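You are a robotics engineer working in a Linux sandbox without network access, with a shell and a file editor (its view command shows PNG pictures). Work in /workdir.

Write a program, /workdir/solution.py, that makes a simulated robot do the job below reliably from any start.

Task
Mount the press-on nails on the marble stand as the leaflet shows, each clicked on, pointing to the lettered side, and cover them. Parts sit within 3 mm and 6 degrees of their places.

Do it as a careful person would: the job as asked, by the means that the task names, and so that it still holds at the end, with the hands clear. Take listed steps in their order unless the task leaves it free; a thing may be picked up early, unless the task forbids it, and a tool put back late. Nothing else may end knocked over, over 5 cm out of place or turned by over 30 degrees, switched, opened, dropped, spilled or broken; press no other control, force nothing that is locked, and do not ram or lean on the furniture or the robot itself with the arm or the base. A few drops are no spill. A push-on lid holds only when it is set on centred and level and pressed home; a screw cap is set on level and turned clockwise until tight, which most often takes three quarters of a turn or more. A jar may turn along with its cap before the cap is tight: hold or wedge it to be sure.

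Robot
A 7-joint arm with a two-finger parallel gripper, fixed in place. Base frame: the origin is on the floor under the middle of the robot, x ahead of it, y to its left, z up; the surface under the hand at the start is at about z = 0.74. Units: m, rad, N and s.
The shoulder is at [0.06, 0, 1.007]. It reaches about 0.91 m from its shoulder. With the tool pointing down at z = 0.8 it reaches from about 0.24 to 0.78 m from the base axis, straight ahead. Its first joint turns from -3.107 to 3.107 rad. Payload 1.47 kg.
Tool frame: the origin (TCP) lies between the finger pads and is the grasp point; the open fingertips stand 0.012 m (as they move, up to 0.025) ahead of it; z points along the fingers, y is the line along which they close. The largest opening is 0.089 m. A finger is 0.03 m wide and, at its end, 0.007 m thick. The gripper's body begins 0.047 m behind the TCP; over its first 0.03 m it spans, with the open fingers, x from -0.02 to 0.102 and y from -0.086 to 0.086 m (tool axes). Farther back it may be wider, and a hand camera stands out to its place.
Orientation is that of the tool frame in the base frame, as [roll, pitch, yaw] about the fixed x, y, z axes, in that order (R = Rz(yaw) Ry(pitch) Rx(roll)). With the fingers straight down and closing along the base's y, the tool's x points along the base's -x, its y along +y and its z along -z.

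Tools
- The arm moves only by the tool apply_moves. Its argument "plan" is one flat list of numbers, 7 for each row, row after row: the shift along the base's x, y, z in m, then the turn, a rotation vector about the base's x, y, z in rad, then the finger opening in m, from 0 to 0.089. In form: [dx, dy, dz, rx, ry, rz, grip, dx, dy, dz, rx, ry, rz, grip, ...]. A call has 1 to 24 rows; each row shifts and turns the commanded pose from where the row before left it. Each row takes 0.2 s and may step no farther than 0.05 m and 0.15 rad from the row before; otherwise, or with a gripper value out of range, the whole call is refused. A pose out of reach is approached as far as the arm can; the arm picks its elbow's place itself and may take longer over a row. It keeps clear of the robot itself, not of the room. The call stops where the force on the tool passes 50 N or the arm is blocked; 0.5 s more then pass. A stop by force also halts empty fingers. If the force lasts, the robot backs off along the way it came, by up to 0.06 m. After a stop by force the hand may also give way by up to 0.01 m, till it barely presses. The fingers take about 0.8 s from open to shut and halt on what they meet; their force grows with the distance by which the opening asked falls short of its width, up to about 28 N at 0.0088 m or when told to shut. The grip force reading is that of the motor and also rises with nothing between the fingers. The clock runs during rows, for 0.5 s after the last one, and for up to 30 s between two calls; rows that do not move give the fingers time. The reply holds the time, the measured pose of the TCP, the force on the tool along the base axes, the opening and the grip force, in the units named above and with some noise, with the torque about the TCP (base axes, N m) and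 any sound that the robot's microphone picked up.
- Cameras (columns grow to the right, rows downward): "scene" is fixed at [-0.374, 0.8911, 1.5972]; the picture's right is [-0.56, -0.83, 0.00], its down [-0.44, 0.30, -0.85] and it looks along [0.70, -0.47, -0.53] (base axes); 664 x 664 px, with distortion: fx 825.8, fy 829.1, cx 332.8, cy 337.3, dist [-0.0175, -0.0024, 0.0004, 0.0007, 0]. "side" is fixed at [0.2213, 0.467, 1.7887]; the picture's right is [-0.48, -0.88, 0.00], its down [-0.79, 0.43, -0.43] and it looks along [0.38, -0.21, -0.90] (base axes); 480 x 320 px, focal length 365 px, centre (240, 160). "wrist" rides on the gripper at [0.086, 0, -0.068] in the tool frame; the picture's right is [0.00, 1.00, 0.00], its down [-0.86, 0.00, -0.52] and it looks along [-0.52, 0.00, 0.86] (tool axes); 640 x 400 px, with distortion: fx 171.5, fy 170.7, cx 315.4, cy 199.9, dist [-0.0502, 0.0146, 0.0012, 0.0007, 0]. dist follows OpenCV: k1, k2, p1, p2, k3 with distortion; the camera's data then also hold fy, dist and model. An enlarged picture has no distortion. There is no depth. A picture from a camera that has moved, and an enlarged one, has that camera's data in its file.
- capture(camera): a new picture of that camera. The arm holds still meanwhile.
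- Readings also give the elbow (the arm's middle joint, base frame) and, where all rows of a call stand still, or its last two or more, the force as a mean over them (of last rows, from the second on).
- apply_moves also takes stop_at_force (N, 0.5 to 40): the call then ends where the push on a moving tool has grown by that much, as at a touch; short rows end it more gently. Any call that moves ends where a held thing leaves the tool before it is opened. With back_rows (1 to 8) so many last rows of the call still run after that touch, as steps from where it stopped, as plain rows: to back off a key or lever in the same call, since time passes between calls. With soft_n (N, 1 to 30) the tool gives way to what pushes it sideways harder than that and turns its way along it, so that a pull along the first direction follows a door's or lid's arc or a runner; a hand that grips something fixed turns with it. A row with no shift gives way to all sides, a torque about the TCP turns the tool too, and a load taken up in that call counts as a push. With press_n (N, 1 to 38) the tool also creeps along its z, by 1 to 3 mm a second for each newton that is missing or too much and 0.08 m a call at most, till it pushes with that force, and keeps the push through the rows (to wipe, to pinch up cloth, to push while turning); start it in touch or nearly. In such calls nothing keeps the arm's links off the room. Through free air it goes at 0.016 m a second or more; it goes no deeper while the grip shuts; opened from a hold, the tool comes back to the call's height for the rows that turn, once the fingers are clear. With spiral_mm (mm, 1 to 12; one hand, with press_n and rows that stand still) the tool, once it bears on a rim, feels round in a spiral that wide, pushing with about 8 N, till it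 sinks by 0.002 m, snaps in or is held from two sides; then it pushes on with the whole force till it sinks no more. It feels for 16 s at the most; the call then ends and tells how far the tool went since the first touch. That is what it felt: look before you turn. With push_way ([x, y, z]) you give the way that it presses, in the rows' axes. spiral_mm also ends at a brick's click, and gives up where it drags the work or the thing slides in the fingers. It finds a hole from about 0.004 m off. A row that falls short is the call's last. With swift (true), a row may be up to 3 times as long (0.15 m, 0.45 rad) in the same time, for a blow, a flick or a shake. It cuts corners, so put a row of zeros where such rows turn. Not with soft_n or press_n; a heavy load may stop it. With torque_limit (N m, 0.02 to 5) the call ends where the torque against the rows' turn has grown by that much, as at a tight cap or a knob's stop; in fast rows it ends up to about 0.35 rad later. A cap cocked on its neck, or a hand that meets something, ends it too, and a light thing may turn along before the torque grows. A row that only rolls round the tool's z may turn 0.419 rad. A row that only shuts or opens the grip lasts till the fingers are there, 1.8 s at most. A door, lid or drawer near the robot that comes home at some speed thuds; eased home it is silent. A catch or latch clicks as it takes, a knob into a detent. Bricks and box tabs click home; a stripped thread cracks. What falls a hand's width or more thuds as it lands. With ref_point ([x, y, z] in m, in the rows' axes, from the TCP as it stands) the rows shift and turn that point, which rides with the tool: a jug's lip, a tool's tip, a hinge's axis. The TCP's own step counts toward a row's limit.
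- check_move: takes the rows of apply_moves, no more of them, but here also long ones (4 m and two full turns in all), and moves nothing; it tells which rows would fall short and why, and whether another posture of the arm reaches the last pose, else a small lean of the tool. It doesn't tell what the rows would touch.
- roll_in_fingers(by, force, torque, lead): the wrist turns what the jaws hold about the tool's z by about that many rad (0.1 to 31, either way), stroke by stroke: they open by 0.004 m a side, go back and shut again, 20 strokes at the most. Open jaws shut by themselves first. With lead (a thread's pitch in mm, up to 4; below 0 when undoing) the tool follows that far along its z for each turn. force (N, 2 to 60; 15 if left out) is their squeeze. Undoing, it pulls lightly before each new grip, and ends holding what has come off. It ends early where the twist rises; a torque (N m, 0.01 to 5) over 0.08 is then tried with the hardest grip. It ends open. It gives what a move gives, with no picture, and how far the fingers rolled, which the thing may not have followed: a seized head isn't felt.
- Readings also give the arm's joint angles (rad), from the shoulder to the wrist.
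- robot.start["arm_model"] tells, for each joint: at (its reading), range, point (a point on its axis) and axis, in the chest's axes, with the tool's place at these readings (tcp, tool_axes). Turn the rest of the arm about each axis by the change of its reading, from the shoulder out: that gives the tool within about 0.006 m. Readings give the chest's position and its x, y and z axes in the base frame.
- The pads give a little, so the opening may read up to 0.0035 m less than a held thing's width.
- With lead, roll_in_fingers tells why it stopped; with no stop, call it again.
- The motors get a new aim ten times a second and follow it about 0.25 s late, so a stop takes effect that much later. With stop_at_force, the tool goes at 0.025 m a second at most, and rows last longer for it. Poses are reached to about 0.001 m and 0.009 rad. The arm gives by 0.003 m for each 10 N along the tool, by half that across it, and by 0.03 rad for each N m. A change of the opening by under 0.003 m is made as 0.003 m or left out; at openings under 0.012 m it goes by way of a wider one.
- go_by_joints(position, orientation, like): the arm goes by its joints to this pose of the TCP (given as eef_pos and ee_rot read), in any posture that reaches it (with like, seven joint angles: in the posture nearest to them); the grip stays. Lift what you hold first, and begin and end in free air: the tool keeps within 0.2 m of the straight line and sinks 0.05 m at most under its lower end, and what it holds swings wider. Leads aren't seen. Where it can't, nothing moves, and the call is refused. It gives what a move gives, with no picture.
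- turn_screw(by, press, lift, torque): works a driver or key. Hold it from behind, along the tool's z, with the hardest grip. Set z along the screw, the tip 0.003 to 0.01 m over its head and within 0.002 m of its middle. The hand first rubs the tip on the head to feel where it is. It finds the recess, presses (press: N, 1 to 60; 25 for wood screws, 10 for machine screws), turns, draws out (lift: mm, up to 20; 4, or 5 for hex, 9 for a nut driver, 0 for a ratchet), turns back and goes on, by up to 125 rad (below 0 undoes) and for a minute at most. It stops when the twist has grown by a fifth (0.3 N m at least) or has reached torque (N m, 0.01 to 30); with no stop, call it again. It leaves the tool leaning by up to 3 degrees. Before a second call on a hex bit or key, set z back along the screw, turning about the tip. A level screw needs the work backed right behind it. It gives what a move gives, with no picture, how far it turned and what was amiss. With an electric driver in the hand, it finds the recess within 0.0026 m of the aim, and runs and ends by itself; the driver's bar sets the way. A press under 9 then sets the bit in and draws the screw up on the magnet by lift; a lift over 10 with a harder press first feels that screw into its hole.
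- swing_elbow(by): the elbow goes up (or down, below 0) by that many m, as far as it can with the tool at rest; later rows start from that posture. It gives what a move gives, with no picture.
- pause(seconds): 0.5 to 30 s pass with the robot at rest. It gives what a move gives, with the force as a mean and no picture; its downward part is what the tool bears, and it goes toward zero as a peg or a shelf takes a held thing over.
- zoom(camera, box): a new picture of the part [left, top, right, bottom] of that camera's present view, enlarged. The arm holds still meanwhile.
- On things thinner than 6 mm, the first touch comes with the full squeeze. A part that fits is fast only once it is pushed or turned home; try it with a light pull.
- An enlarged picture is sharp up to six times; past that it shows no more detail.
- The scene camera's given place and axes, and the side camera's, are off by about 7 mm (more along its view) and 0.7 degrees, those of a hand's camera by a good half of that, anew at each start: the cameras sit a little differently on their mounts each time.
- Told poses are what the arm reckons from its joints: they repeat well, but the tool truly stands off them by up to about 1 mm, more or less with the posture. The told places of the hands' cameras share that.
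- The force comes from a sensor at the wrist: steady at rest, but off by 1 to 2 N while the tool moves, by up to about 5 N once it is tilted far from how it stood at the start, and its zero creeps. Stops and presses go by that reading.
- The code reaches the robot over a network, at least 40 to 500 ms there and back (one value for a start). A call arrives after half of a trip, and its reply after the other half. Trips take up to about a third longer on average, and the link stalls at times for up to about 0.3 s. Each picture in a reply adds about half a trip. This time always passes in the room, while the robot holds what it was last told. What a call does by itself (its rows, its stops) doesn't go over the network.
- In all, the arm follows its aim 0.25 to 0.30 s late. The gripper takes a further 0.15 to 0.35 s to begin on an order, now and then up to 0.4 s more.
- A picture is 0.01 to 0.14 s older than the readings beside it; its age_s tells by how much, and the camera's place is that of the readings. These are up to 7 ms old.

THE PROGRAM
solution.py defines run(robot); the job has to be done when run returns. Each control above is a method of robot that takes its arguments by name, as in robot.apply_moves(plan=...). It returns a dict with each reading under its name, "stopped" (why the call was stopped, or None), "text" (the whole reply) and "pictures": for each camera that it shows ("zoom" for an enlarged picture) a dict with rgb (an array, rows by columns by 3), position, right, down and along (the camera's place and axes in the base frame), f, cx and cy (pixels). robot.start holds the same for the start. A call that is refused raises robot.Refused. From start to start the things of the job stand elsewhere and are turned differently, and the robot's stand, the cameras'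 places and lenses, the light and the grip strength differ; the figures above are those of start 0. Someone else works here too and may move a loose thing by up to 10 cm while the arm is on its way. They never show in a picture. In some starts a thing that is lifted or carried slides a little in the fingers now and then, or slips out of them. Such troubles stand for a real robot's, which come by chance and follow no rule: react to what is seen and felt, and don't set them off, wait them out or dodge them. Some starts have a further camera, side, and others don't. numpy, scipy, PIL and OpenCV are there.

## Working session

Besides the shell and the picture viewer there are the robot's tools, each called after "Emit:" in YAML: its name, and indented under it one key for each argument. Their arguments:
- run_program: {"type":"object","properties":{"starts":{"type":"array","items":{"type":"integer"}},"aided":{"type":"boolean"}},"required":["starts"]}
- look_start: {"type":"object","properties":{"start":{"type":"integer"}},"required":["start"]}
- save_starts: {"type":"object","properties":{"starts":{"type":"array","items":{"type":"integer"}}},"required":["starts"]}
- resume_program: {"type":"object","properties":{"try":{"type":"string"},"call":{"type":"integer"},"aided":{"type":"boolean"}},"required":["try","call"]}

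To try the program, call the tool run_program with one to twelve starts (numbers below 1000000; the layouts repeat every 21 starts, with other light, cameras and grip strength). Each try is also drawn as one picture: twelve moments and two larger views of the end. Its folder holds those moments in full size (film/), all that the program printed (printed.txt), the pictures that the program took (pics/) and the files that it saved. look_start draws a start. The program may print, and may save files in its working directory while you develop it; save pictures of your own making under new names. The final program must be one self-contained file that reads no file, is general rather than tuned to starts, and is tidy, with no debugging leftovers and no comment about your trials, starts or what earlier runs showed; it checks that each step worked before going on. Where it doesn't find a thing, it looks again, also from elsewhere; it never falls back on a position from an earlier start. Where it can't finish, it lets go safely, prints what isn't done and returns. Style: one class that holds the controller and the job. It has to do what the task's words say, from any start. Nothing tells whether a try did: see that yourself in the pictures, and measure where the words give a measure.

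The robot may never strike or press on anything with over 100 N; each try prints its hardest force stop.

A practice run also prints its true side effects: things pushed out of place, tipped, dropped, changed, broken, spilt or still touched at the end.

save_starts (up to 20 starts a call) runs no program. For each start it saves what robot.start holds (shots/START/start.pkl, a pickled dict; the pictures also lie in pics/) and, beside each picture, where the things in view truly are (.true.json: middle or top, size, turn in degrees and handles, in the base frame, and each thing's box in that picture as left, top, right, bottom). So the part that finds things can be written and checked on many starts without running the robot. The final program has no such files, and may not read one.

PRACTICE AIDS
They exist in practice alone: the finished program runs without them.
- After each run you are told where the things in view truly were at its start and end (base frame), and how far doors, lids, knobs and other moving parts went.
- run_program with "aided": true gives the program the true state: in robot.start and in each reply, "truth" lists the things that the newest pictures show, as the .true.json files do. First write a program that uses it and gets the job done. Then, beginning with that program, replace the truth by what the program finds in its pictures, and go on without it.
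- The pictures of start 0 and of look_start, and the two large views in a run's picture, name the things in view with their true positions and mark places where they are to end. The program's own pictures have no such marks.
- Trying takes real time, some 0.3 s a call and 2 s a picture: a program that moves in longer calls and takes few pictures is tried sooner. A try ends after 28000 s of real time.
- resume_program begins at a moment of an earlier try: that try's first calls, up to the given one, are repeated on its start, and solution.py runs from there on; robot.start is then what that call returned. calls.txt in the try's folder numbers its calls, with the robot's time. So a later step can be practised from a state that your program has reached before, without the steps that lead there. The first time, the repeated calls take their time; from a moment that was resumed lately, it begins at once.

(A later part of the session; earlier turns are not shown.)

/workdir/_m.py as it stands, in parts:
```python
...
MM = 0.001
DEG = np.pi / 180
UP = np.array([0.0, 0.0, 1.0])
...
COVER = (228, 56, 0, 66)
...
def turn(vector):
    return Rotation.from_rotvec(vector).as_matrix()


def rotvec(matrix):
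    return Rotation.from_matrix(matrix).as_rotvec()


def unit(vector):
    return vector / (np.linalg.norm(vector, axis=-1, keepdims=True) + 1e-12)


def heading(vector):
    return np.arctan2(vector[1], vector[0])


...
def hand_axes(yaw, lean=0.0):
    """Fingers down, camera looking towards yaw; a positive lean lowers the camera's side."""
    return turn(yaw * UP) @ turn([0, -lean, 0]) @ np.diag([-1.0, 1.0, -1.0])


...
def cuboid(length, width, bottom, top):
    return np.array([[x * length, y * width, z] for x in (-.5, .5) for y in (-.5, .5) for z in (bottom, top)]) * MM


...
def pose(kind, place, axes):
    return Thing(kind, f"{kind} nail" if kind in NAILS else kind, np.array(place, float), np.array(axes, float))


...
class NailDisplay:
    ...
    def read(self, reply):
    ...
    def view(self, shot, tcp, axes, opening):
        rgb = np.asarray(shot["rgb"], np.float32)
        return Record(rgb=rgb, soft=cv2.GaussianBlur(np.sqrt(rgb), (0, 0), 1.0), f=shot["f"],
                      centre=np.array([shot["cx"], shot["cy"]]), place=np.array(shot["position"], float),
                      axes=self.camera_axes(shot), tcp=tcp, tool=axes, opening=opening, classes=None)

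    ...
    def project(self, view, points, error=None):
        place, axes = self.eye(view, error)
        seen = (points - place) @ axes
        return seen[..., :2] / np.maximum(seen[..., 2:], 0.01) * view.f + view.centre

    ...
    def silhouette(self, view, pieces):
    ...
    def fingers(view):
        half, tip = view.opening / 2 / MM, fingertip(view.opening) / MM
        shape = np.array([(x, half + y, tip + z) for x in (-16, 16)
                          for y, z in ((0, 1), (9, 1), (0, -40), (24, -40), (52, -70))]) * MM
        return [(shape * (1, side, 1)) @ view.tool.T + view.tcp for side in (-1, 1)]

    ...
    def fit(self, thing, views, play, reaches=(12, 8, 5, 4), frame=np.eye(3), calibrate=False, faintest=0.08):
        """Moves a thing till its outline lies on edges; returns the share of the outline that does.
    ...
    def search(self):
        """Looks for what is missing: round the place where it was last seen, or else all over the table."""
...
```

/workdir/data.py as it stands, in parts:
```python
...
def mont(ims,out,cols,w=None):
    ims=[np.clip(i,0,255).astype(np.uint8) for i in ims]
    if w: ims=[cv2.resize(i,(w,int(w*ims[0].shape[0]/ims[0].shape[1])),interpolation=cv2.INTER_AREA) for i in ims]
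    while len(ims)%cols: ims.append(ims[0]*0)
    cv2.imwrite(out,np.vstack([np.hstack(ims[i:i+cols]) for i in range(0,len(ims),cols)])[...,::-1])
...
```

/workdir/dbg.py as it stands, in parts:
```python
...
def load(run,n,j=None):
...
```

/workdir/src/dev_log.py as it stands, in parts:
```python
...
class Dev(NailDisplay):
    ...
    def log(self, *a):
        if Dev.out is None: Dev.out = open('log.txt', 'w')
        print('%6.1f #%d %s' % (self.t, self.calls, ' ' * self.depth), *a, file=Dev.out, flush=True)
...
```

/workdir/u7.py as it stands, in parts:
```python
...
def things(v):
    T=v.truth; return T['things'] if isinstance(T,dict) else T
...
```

View /workdir/m.png

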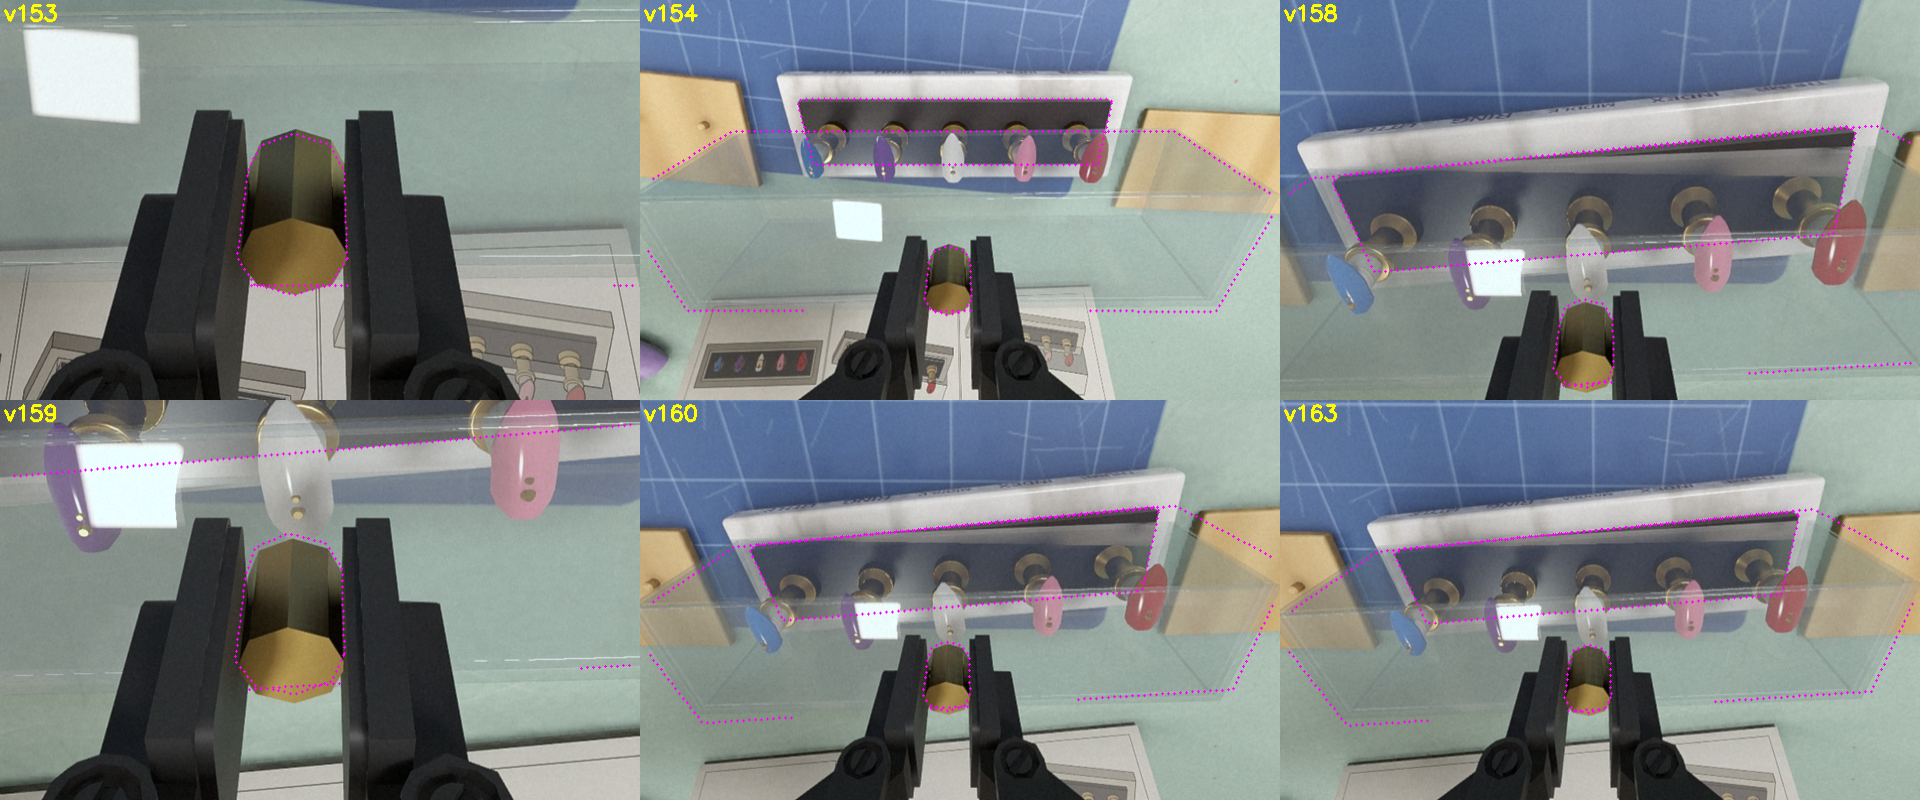

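```bash
cd /workdir && for f in runs/016_start*/log.txt runs/017_start{8,9,11,13,14,15}/log.txt; do echo "== $f"; awk '/mount <cover/{on=1} on' $f | grep "in_hand\|feel_down 19\|recognise\|pick" | sed -E 's/^ *[0-9.]+ #[0-9]+ +//; s/ +/ /g; s/\[ /[/g; s/pick <cover \[[^]]*\] rpy\[[^ ]* [^ ]* ([^]]*)\].*/pick yaw \1/; s/recognise \[(v[0-9]+)\] <cover[^>]* s([0-9.]+)> d/\1 s\2/; s/in_hand (v[0-9]+) \[.* ([0-9.]+) ?\] (\[[^]]*\] \[[^]]*\])/\1 s\2 \3/; s/feel_down 19.0 True \[[^ ]* [^ ]* ([^]]*)\].*/DOWN \1/' | tr '\n' ';' | cut -c1-420; echo; done
```

```text
== runs/016_start0/log.txt
pick yaw -90.;v146 s0.68 [-0.26 -0. 0. ] dyaw -5.6;v149 s0.33 [2.05 -0.11 0. ] [0.1 0.2 -3.1];v152 s0.49 [-0.13 0.14 0. ] [-0.1 -0.1 0.4];DOWN -1.8;v155 s0.37 [-1.62 0.09 -0. ] [-0. 0.1 0.3];DOWN -9.1;v156 s0.66 [0.89 -0.46 0. ] dyaw -0.1;

== runs/016_start1/log.txt
pick yaw -89.9;v150 s0.75 [0.18 -0.52 0. ] dyaw -0.0;v153 s0.44 [1.16 0.25 0. ] [-0.1 0.1 -4.7];v156 s0.49 [0.6 0.21 0. ] [-0. -0.1 0.5];DOWN -2.5;v159 s0.61 [0.04 -0.18 0. ] [0.1 -0. 0.3];DOWN -3.2;v162 s0.57 [-0.65 -0.27 -0. ] [-0.1 -0. 2.4];DOWN -8.5;v163 s0.65 [0.32 1.16 -0. ] dyaw 0.1;

== runs/016_start2/log.txt
pick yaw -91.9;v137 s0.76 [-0.63 0.34 0. ] dyaw 0.3;v140 s0.59 [0.51 0.12 0. ] [0.2 -0.2 0.1];v143 s0.63 [0.69 -0.14 -0. ] [0. -0. 0.2];DOWN -8.5;v144 s0.77 [0.72 -0.37 0. ] dyaw -0.4;

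== runs/016_start3/log.txt
pick yaw -104.;v139 s0.70 [-0.05 -0.72 0. ] dyaw -0.1;v142 s0.68 [0.41 -0.12 0. ] [-0. 0.2 -0.2];v145 s0.74 [1.36 -0.09 0. ] [0. 0. 0.1];DOWN -9.6;v146 s0.61 [1.1 0.97 0. ] dyaw 0.0;

== runs/016_start4/log.txt
pick yaw -84.1;v136 s0.08 [-11.51 -12.18 0. ] dyaw 2.8;recognise [v138 v139] <cover [696.3 0.2 740.2] rpy[1.6 -1.5 6.9] s0.91> d [0.03 0.36 -0.36] ;pick yaw -84.7;v141 s0.72 [-0.79 -1.02 0. ] dyaw -0.3;v144 s0.5 [0.92 -0.1 -0. ] [-0.1 0. -0.5];v147 s0.63 [-1.31 0.14 0. ] [0.1 -0.1 0.3];DOWN -9.1;v148 s0.68 [0.25 0.04 0. ] dyaw 0.4;

== runs/016_start5/log.txt
pick yaw -90.3;v117 s0.67 [0.26 0.22 0. ] dyaw 0.2;v120 s0.8 [0.34 -0.03 -0. ] [-0.1 0.1 0.1];v123 s0.61 [-1.25 0.29 0. ] [0. 0.1 0.2];DOWN -10.7;v124 s0.74 [-0.87 -0.49 0. ] dyaw 0.1;

== runs/017_start8/log.txt
pick yaw -102.8;v134 s0.60 [0.25 0.28 0. ] dyaw -0.2;v137 s0.79 [-0.06 0.12 -0. ] [0.1 -0.2 -0.5];v140 s0.71 [-0.4 -0.13 0. ] [-0.5 0.1 -0.4];DOWN -10.1;v141 s0.66 [0.53 0.36 0. ] dyaw -1.2;

== runs/017_start9/log.txt
pick yaw -89.1;v125 s0.55 [1.01 0. 0. ] dyaw 0.2;v128 s0.46 [1.3 -0.33 0. ] [0. -0. 1.];v131 s0.5 [-0.71 0.13 0. ] [0.1 -0.1 -0. ];DOWN -6.8;v132 s0.76 [0.64 0.04 0. ] dyaw -0.1;

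== runs/017_start11/log.txt
pick yaw -89.;v129 s0.75 [0.27 0.63 0. ] dyaw 0.2;v132 s0.59 [0.96 0.05 -0. ] [-0.2 -0.1 -0.2];v135 s0.6 [-0.23 0.6 -0. ] [0. 0. -0.5];DOWN -7.9;v136 s0.68 [1.14 -0.6 -0. ] dyaw -0.9;

== runs/017_start13/log.txt
pick yaw -92.8;v156 s0.68 [0.57 0.04 0. ] dyaw 0.4;v159 s0.67 [0.52 -0.13 -0. ] [-0.1 0.1 0.7];v162 s0.58 [0.38 0.07 -0. ] [0.1 -0. -0.5];DOWN -9.3;v163 s0.74 [-0.24 0.11 0. ] dyaw -0.6;

== runs/017_start14/log.txt
pick yaw -98.8;v153 s0.81 [-0.01 -0.26 0. ] dyaw 0.4;v156 s0.4 [1.54 0.46 0. ] [0.1 0. -2.9];v159 s0.38 [-0.23 -0.21 0. ] [-0.1 -0.1 0.5];DOWN -1.9;v162 s0.52 [0.32 0.26 0. ] [-0. -0. 0.3];DOWN -2.5;v165 s0.49 [0.16 -0.11 0. ] [-0. -0. 0.2];DOWN -3.9;v168 s0.56 [0.89 -0. 0. ] [0.1 0.1 0.1];DOWN -0.8;v171 s0.4 [-0.6 -0.31 -0. ] [0.3 0.1 0. ];DOWN -9.7;v172 s0.76 [0.69 -1.32 0. ] dyaw -0.5;

== runs/017_start15/log.txt
pick yaw -98.7;v132 s0.71 [0.18 0.64 0. ] dyaw 1.0;v135 s0.43 [3.12 0.27 0. ] [0.3 0.1 2.6];v138 s0.64 [-2.72 -0.12 0. ] [-0.1 -0.2 -2. ];DOWN -10.1;v139 s0.69 [0.33 -0.15 0. ] dyaw 0.1;
```

```bash
cd /workdir && cat > u9.py <<'E'
from dbg import *
ims=[]
for run,n in (('016_start0',149),('016_start1',153),('017_start14',156),('017_start15',135),('016_start0',19),('017_start10',183)):
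    j,v=load(run,n); g=cv2.GaussianBlur(np.log(v.rgb.mean(2)+5),(0,0),1.0)
    d=np.hypot(cv2.Sobel(g,-1,1,0),cv2.Sobel(g,-1,0,1))/8
    ims.append(np.dstack([np.clip(255-d*255/.02,0,255).astype(np.uint8)]*3)); print(v.rgb.shape,v.f)
mont(ims,'m.png',3,640)
E
python3 u9.py
```

```text
(397, 640, 3) 331.3
(397, 640, 3) 327.8
(397, 640, 3) 329.6
(397, 640, 3) 327.8
(397, 640, 3) 404.9
(397, 640, 3) 404.5
```

View /workdir/m.png

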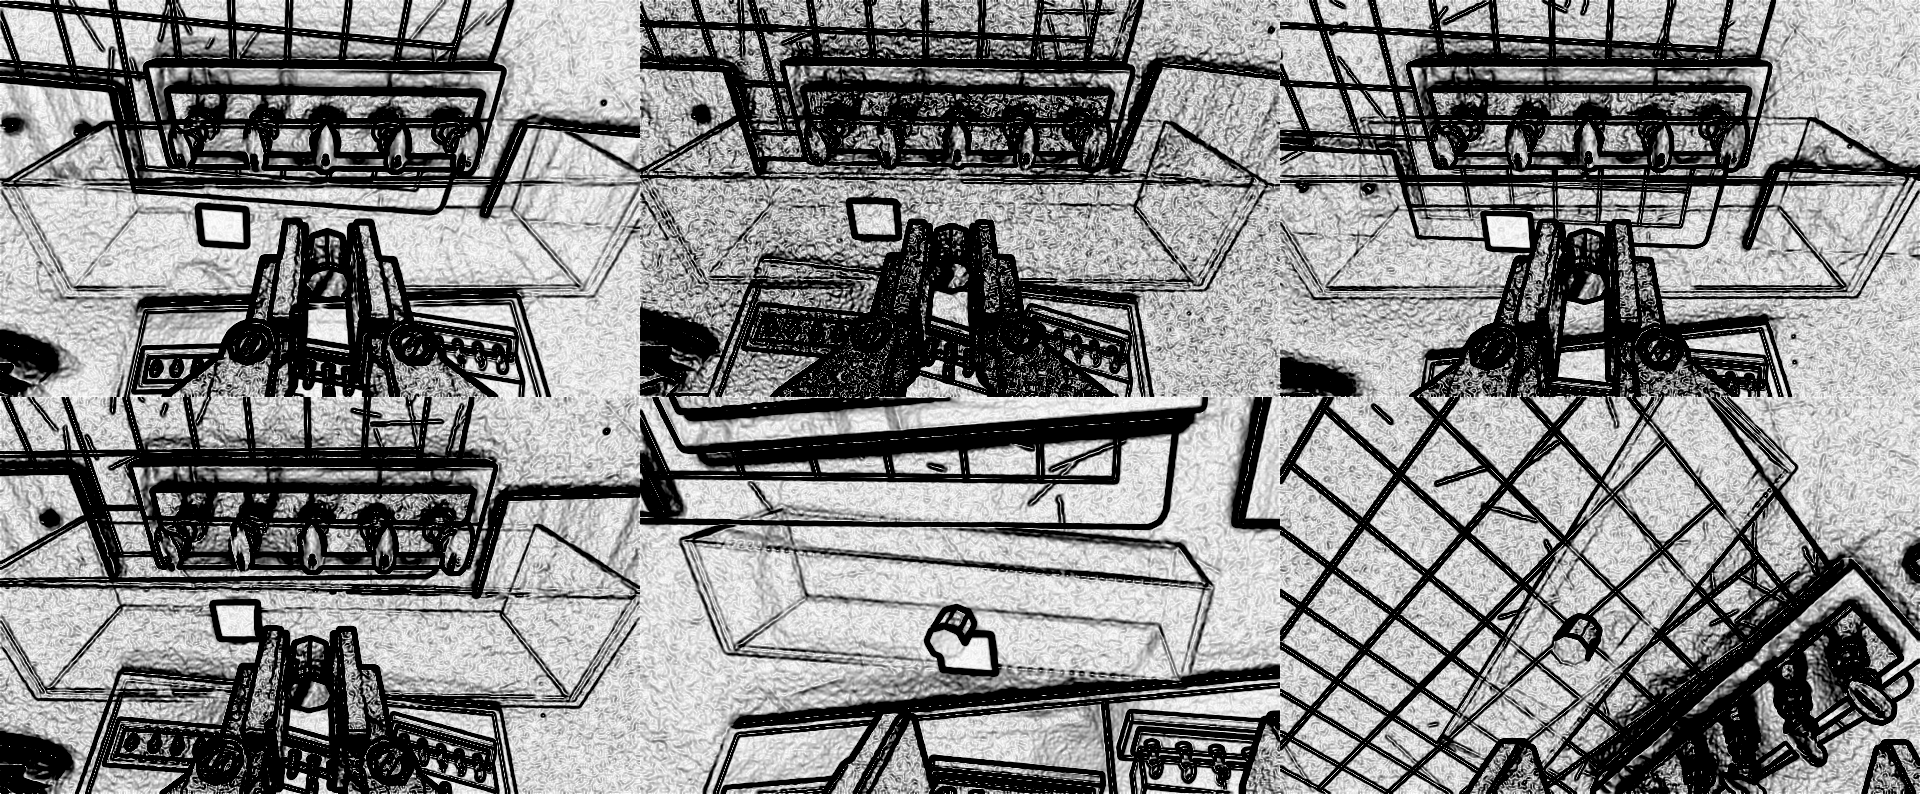

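```bash
cd /workdir && cat > u10.py <<'E'
from dbg import *
from u7 import things
import re,time
def wires():
    box=cuboid(*COVER); out=[]
    for i in range(8):
        for bit in (1,2,4):
            if not i&bit:
                a,b=box[i],box[i|bit]; n=round(np.linalg.norm(b-a)/.028)
                out.append(np.linspace(a,b,n*10+2)[1:-1].reshape(n,10,3))
    return np.vstack(out)
W=wires()
def scores(j,view,places,axes):
    g=cv2.GaussianBlur(np.log(view.rgb.mean(2)+5),(0,0),SIG)
    slope=np.dstack([cv2.Sobel(g,-1,1,0),cv2.Sobel(g,-1,0,1)])/8*(1-j.silhouette(view,j.fingers(view))[...,None])
    px=j.project(view,W.reshape(-1,3)@axes.transpose(0,2,1)+places[:,None]).astype(np.float32)
    G=cv2.remap(slope.astype(np.float32),px,None,cv2.INTER_LINEAR).reshape(len(places),-1,10,2); px=px.reshape(G.shape)
    n=unit((px[:,:,-1]-px[:,:,0])[...,::-1]*(1,-1))
    c=np.abs((G.mean(2)*n).sum(-1))/(np.linalg.norm(G,axis=-1).mean(2)+EPS)
    seen=(np.abs(G).sum((2,3))>0)
    return ((c**2-.15)*seen).sum(1)/len(W)
SIG=1.2;EPS=.002
def face(j,c,view,span):
    c=pose('cover',c.place,c.axes)
    for yaws,sh in ((np.arange(-span,span,.5),(-1.5,0,1.5)),(np.arange(-1,1.01,.1),np.arange(-1.6,1.7,.4))):
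        T=np.array(list(product(sh,sh,yaws))); P=c.place+np.c_[T[:,:2],0*T[:,0]]@c.axes.T*MM; A=turn(T[:,2:]*DEG*UP)@c.axes
        s=scores(j,view,P,A); k=s.argmax(); far=s[np.abs(T[:,2]-T[k,2])>3]
        if len(far): c.rival=far.max()
        c.place,c.axes,c.share=P[k],A[k],s[k]
    return c
if __name__=='__main__':
  for run in ['016_start%d'%s for s in range(6)]+['017_start%d'%s for s in range(6,18)]:
    L=open('runs/'+run+'/log.txt').read(); j=None; print(run[4:],end=' ')
    for m in re.finditer(r'note <cover \[([^]]*)\][^\n]*\n[^\n]*fit case \[v(\d+)\]',L):
        j,v=load(run,int(m[2]),j); T=[x for x in things(v) if 'cover' in x['name']][0]; t0=time.time()
        c=face(j,pose('cover',np.array(m[1].split(),float)*MM,turn(-np.pi/2*UP)),v,90)
        print('N %.2f/%.2f e%.1f'%(c.share,c.rival,(heading(c.axes[:,0])/DEG-T['yaw']+90)%180-90),end=' ')
    for m in list(re.finditer(r'hold [^\n]*<cover[^\n]*\n[^\n]*in_hand v(\d+)',L))[:4]:
        j,v=load(run,int(m[1]),j); h=j.held; c=pose('cover',h.place,j.axes@hand_axes(np.pi/2).T)
        c=face(j,c,v,8); d=j.axes.T@(c.place-j.tcp)*1e3
        print('| %.2f/%.2f %4.1f %4.1f y%4.1f'%(c.share,c.rival,d[0],d[1],rotvec(c.axes@(j.axes@hand_axes(np.pi/2).T).T)[2]/DEG),end=' ')
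    print()
  print(time.time()-t0)
E
python3 u10.py
```

```text
start0 N 0.40/0.20 e0.3 | 0.30/0.14 -1.1 -2.5 y 1.6 | 0.34/0.26  0.2 -1.8 y 0.9 | 0.40/0.20 -0.2 -0.8 y 1.8 
start1 N 0.37/0.18 e0.1 | 0.34/0.13  1.1 -0.6 y-0.0 | 0.36/0.23  1.4 -1.4 y 0.0 | 0.36/0.25  0.8 -0.4 y 1.6 | 0.39/0.25  0.9  0.6 y 2.1 
start2 N 0.30/0.18 e-0.4 | 0.34/0.10  0.8 -0.3 y-0.2 | 0.45/0.22  1.7 -2.2 y-0.1 
start3 N 0.30/0.10 e0.7 | 0.37/0.13  1.5  0.1 y 0.7 | 0.40/0.19  1.2  0.0 y 0.7 
start4 N 0.38/0.16 e-0.4 N 0.25/0.14 e0.7 | 0.29/0.08  0.5 -2.1 y 0.3 | 0.42/0.22  0.7  0.4 y 0.4 
start5 N 0.33/0.14 e0.0 | 0.38/0.12  0.7 -0.7 y-0.1 | 0.45/0.22  1.4 -0.8 y 0.2 
start6 N 0.27/0.24 e-3.5 
start7 N 0.41/0.26 e0.1 
start8 N 0.29/0.16 e-0.4 | 0.36/0.14 -1.1 -2.0 y 0.9 | 0.41/0.23  0.5 -0.4 y 0.4 
start9 N 0.40/0.19 e0.5 | 0.23/0.06  3.2  1.1 y-0.5 | 0.29/0.20  4.6 -0.5 y-0.5 
start10 N 0.27/0.12 e0.2 N 0.32/0.16 e0.5 N 0.35/0.16 e0.3 N 0.26/0.10 e-0.4 N 0.30/0.14 e-0.1 | 0.31/0.09  1.0 -0.2 y 0.9 | 0.34/0.25  1.3  1.6 y 0.8 | 0.34/0.27  1.0  1.7 y 2.4 | 0.38/0.23  1.5  1.3 y 3.6 
start11 N 0.37/0.22 e-0.7 | 0.28/0.10  1.2  0.9 y 0.2 | 0.46/0.22 -0.4 -0.7 y 0.3 
start12 N 0.27/0.21 e-3.1 
start13 N 0.41/0.18 e0.0 | 0.34/0.13  0.1  0.4 y-0.8 | 0.38/0.19 -0.1  0.4 y-0.9 
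start14 | 0.34/0.13  1.1 -3.1 y 0.5 | 0.30/0.23  1.1 -1.0 y 1.0 | 0.33/0.21 -0.3 -0.9 y 0.4 | 0.34/0.21  0.8 -3.4 y 0.6 
start15 N 0.30/0.14 e-0.2 | 0.30/0.08 -0.1  2.2 y-1.2 | 0.37/0.24  2.2 -1.3 y-1.4 
start16 N 0.35/0.17 e0.7 N 0.29/0.06 e0.6 
start17 N 0.41/0.19 e0.2 
0.29024720191955566
```

```bash
cd /workdir && cat > u9.py <<'E'
from u10 import *
ims=[]
for run,n in (('016_start5',120),('016_start0',149),('017_start6',None),('017_start12',None)):
    if n is None:
        m=re.search(r'note <cover \[([^]]*)\][^\n]*\n[^\n]*fit case \[v(\d+)\]',open('runs/'+run+'/log.txt').read()); j,v=load(run,int(m[2])); c=face(j,pose('cover',np.array(m[1].split(),float)*MM,turn(-np.pi/2*UP)),v,90)
    else:
        j,v=load(run,n); h=j.held; c=face(j,pose('cover',h.place,j.axes@hand_axes(np.pi/2).T),v,8)
    g=np.log(v.rgb.mean(2)+5); g=cv2.GaussianBlur(g,(0,0),.8)-cv2.GaussianBlur(g,(0,0),12); im=np.dstack([np.clip(128+g*900,0,255).astype(np.uint8)]*3)
    im=cv2.resize(im,None,fx=1.5,fy=1.5)
    for u in j.project(v,W[:,::5].reshape(-1,3)@c.axes.T+c.place): cv2.circle(im,tuple(np.round((u+.5)*1.5-.5).astype(int).tolist()),1,(255,0,0),-1)
    ims.append(im[100:520])
mont(ims,'m.png',2,960)
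E
python3 u9.py
```

```text
(no output)
```

View /workdir/m.png

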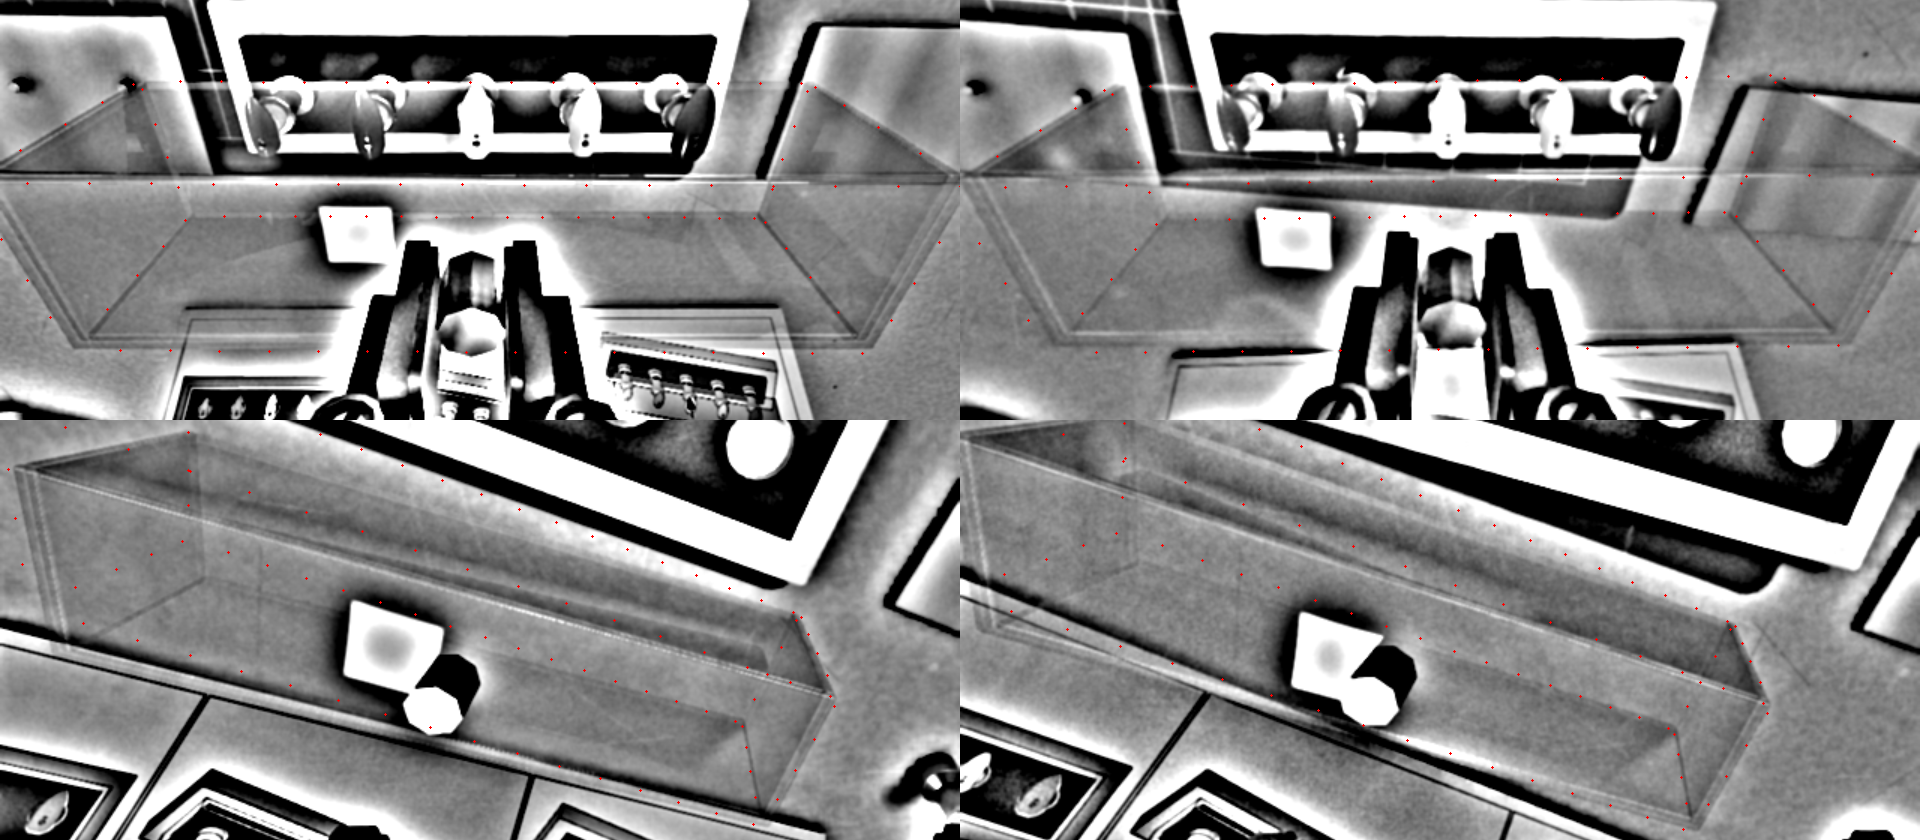

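```bash
cd /workdir && cat > u11.py <<'E'
import u10
from u10 import *
S=[]
for run in ['016_start%d'%s for s in range(6)]+['017_start%d'%s for s in (8,9,10,11,13,14,15)]:
    L=open('runs/'+run+'/log.txt').read()
    m=re.search(r'hold [^\n]*<cover[^\n]*\n[^\n]*in_hand v(\d+)',L); j,v=load(run,int(m[1])-1); h=j.held
    k=pose('cover',h.place,h.axes); j.fit(k,[v],(2,1,0,0,0,0),(20,12,8,6,5,4),j.axes)
    j,v=load(run,int(m[1]),j); c=face(j,pose('cover',k.place,j.axes@hand_axes(np.pi/2).T),v,8); S.append((j,v,k.place,c.axes))
def wires2(*dims):
    box=cuboid(*dims); out=[]
    for i in range(8):
        for bit,n in ((1,2),(2,2),(4,8)):
            if not i&bit: out.append(np.linspace(box[i],box[i|bit],n*10+2)[1:-1].reshape(n,10,3))
    return np.vstack(out)
T=np.array(list(product(np.arange(-.8,.9,.4),np.arange(-1.6,1.7,.4),np.arange(-1.5,1.6,.3))))
def total():
    t=0
    for j,v,p,a in S: t+=scores(j,v,p+np.c_[T[:,:2],0*T[:,0]]@a.T*MM,turn(T[:,2:]*DEG*UP)@a).max()
    return t/len(S)
for wall in (-1,-.5,0,.5,1,1.5,2,2.5,3,3.5,4):
    print(wall,end=' ')
    for top in (67,66,65,64,63):
        u10.W=wires2(228-2*wall,56-2*wall,0,top); print('%.3f'%total(),end=' ')
    print()
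E
python3 u11.py
```

```text
-1 0.209 0.247 0.300 0.340 0.319 
-0.5 0.239 0.290 0.354 0.366 0.324 
0 0.257 0.316 0.372 0.356 0.328 
0.5 0.288 0.338 0.353 0.344 0.330 
1 0.312 0.343 0.347 0.352 0.351 
1.5 0.308 0.331 0.343 0.367 0.370 
2 0.277 0.284 0.305 0.344 0.350 
2.5 0.262 0.247 0.257 0.288 0.307 
3 0.237 0.220 0.231 0.261 0.265 
3.5 0.207 0.198 0.209 0.223 0.226 
4 0.195 0.183 0.185 0.195 0.198 
```

```bash
cd /workdir && python3 - <<'E'
s=open('u10.py').read()
s=s.replace("def wires():\n    box=cuboid(*COVER)","def wires(*d):\n    box=cuboid(*d)").replace("W=wires()","W=np.vstack([wires(228,56,0,65),wires(225,53,0,63.5)])")
s=s.replace("j,v=load(run,int(m[1]),j); h=j.held; c=pose('cover',h.place,j.axes@hand_axes(np.pi/2).T)","j,v=load(run,int(m[1])-1,j); h=j.held; c=pose('cover',h.place,j.axes@hand_axes(np.pi/2).T); j.fit(c,[v],(2,1,0,0,0,0),(20,12,8,6,5,4),j.axes); p0=c.place; j,v=load(run,int(m[1]),j)").replace("d=j.axes.T@(c.place-j.tcp)*1e3","d=j.axes.T@(c.place-p0)*1e3")
open('u10.py','w').write(s)
E
python3 u10.py
```

```text
start0 N 0.39/0.20 e0.6 | 0.31/0.14  0.4  1.9 y 0.7 | 0.33/0.24  0.7 -0.8 y 0.6 | 0.36/0.19  0.8 -0.3 y 1.7 
start1 N 0.35/0.18 e-0.1 | 0.35/0.13  0.7 -0.4 y-0.1 | 0.38/0.19  0.4 -1.2 y-0.2 | 0.35/0.19  1.1 -0.4 y 1.6 | 0.34/0.20  1.1  0.0 y 2.3 
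start2 N 0.37/0.16 e0.7 | 0.35/0.10  0.4 -1.1 y 0.0 | 0.39/0.23  0.4 -1.1 y-0.1 
start3 N 0.28/0.09 e0.4 | 0.36/0.11  1.1  0.4 y 0.7 | 0.33/0.20  0.7  0.0 y 0.5 
start4 N 0.34/0.13 e-0.1 N 0.27/0.11 e0.5 | 0.35/0.09  0.4 -0.4 y 0.2 | 0.40/0.19  0.4 -0.4 y 0.1 
start5 N 0.35/0.17 e-0.3 | 0.36/0.13  1.1 -0.7 y 0.1 | 0.39/0.18  0.4 -0.4 y-0.0 
start6 N 0.29/0.21 e-0.5 
start7 N 0.45/0.26 e0.0 
start8 N 0.35/0.17 e0.4 | 0.33/0.11  1.5  0.4 y 0.4 | 0.32/0.20  1.6 -1.5 y 0.7 
start9 N 0.40/0.19 e0.6 | 0.30/0.12 -1.1  0.0 y-0.5 | 0.29/0.19 -0.4 -0.4 y-1.1 
start10 N 0.25/0.09 e0.3 N 0.36/0.15 e0.4 N 0.31/0.14 e-0.1 N 0.20/0.07 e-0.4 N 0.30/0.12 e0.4 | 0.36/0.09  0.8 -0.4 y 0.9 | 0.33/0.21  0.3 -0.8 y 1.0 | 0.34/0.20  0.8  0.4 y 2.2 | 0.39/0.21  0.7  0.0 y 3.6 
start11 N 0.38/0.24 e0.1 | 0.29/0.10  0.0  0.0 y 0.1 | 0.38/0.21  0.0 -1.1 y 0.3 
start12 N 0.23/0.22 e-3.7 
start13 N 0.41/0.16 e0.0 | 0.36/0.14  0.4  0.8 y-1.0 | 0.34/0.21 -0.1  0.4 y-1.2 
start14 | 0.32/0.10  0.4 -2.3 y 0.4 | 0.32/0.22 -0.4 -1.5 y 0.4 | 0.33/0.19  0.8 -1.9 y-0.0 | 0.33/0.19  0.7 -3.1 y 0.5 
start15 N 0.31/0.14 e0.0 | 0.32/0.09  0.4  0.0 y-0.5 | 0.35/0.20  0.3 -0.7 y-0.4 
start16 N 0.38/0.14 e0.6 N 0.25/0.07 e1.0 
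start17 N 0.44/0.18 e0.1 
0.5421967506408691
```

```bash
cd /workdir && awk '$1>395 && $1<475' runs/017_start16/log.txt | grep -v "line_up\|> <\|fit stand" | sed -E 's/: the force on the to*//; s/  +/ /g; s/\[ /[/g' | cut -c1-125 | head -50
```

```text
 396.8 #339 reach 2s [545. -79. 805.] err [0.15 0.19 -0.47] [0.2 0.44 0.03]
 398.4 #340 ! None stopped in row 5 [545. -78.8 804.4] [-0.7 0.6 0. ] w18.7
 401.0 #342 ! None stopped in row 5 [544.9 -78.8 804.3] [-0.6 0.7 -0.2] w18.7
 402.1 #343 feel_down 19.0 True [-0.2 -0.1 -0.1] [-0.6 0.7 -0.2]
 402.1 #343 hold [-0.15 0.07 36.75] w18.7 <holder [543.9 -78.7 767.7] rpy[-0.4 0.2 -88.6] s0.71>
 404.0 #347 hold [-1.8 0.16 36.75] w18.7 <holder [545.5 -78.8 773. ] rpy[-2.1 0.2 -88.6] s0.71>
 404.0 #347 in_hand v67 [0.41 0.37 0.41 0.38 0.41] [-1.65 0.09 -0. ] [0. 1.7 -0. ]
 406.4 #349 reach 2s [542. -74.2 806.9] err [0.31 -0.16 0.3 ] [-0.09 -0.14 0.02]
 408.5 #350 ! None stopped in row 7 [542.7 -74.3 805. ] [-0.3 0.7 0.5] w18.7
 411.1 #352 ! None stopped in row 5 [542.7 -74.3 805. ] [-0.4 0.6 0.5] w18.7
 412.2 #353 feel_down 19.0 True [0.4 0. -2.2] [-0.5 0.5 0.3]
 412.2 #353 hold [-1.79 0.16 37.36] w18.7 <holder [544.8 -74.2 767.7] rpy[0.1 -0.1 -88.6] s0.71>
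 414.1 #357 hold [-2.18 0.11 37.36] w18.7 <holder [544.8 -74.3 773.7] rpy[0.3 -0.1 -88.6] s0.71>
 414.1 #357 in_hand v69 [0.39 0.37 0.46 0.33 0.36] [-0.39 -0.06 0. ] [-0. -0.1 0. ]
 420.4 #363 reach 6s [542.8 -74.5 807.5] err [-0.42 0.25 -0.11] [0.09 0.24 0.03]
 422.4 #364 ! None stopped in row 7 [542.9 -74.2 805.1] [-0.3 0.7 0.2] w18.7
 425.0 #366 ! None stopped in row 5 [542.9 -74.3 805.1] [-0.3 0.8 0.6] w18.7
 426.1 #367 feel_down 19.0 True [0.5 -0.1 -2.3] [-0.5 0.4 0.2]
 426.1 #367 hold [-2.18 0.11 37.44] w18.7 <holder [545.1 -74.1 767.7] rpy[-0.2 0.1 -88.6] s0.71>
 428.0 #371 hold [-1.66 0.09 37.44] w18.7 <holder [544.5 -74.2 773.5] rpy[-2.3 0.1 -88.6] s0.71>
 428.0 #371 in_hand v71 [0.44 0.45 0.49 0.36 0.36] [0.52 -0.01 0. ] [-0. 2. -0.]
 430.3 #373 reach 2s [540.1 -74.3 807.5] err [0.05 0.33 -0.31] [-0.09 -0.03 0.05]
 432.4 #374 ! None stopped in row 7 [540. -74.6 805. ] [-0.3 0.7 0.7] w18.7
 435.0 #376 ! None stopped in row 5 [540. -74.8 805. ] [-0.2 0.5 0.3] w18.5
 436.1 #377 feel_down 19.0 True [-0.5 -0.4 -1.5] [0. -0.3 2.5]
 436.1 #377 hold [-1.63 0.09 38.13] w17.3 <holder [542.9 -74.3 767.7] rpy[0. -0.1 -88.6] s0.71>
 438.0 #381 hold [-1.08 -0.27 38.13] w17.3 <holder [542.7 -74.6 772.7] rpy[-1.3 -0.1 -88.6] s0.71>
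 438.0 #381 in_hand v73 [0.61 0.59 0.59 0.39 0.3 ] [0.55 -0.36 0. ] [-0. 1.3 -0. ]
 444.2 #387 reach 6s [540.7 -76.1 808.2] err [0.36 -0.82 0.24] [0.02 0.32 0.02]
 447.6 #388 ! None stopped in row 14 [541. -77.4 799. ] [0.1 -1. 0.8] w17.3
 450.2 #390 ! None stopped in row 4 [540.9 -77.4 799. ] [-0.4 -0.6 0.8] w17.3
 451.3 #391 feel_down 19.0 True [0. -0.6 -9.4] [-1.3 -2.3 0.5]
 451.3 #391 release 0.004
 455.2 #394 confirm <holder [544.4 -77.8 761. ] rpy[-0.2 -0.1 -88.8] s0.71 seat2>
 455.2 #395 recognise [v74] <holder [544.2 -78.4 760.7] rpy[-0.2 -0.1 -88.2] s0.53> d [0.03 -3.12 0. ] dyaw 0.6
 455.2 #395 SETBACK the holder does not sit at its place
 455.2 #395 SETBACK the holder does not sit at its place
 455.2 #395 let_go
 455.2 #395 search
 460.4 #400 inspect [holder] [552.3 -76.5 762.7]
 465.9 #406 recognise [v76 v77] <holder [543.9 -79. 762.6] rpy[0.2 -0.5 4.5] s0.58> d [-3.96 -0.71 4.44] 
 465.9 #406 note <holder [543.9 -79. 762.6] rpy[0.2 -0.5 4.5] s0.58> [v76 v77]
 465.9 #406 -> True cpu 0.0
 465.9 #406 mount <holder [376.5 350.7 740.7] rpy[0. 0. 5.2] s0.80>
 465.9 #406 plan <holder [376.5 350.7 740.7] rpy[0. 0. 5.2] s0.80>
 465.9 #406 -> grasp(w19.7 o31.7 tcp[376.5 350.7 775.2] lean-0 putNone c0.0) cpu 0.0
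 465.9 #406 pick <holder [376.5 350.7 740.7] rpy[0. 0. 5.2] s0.80> grasp(w19.7 o31.7 tcp[376.5 350.7 775.2] lean-0 putNone c0
```

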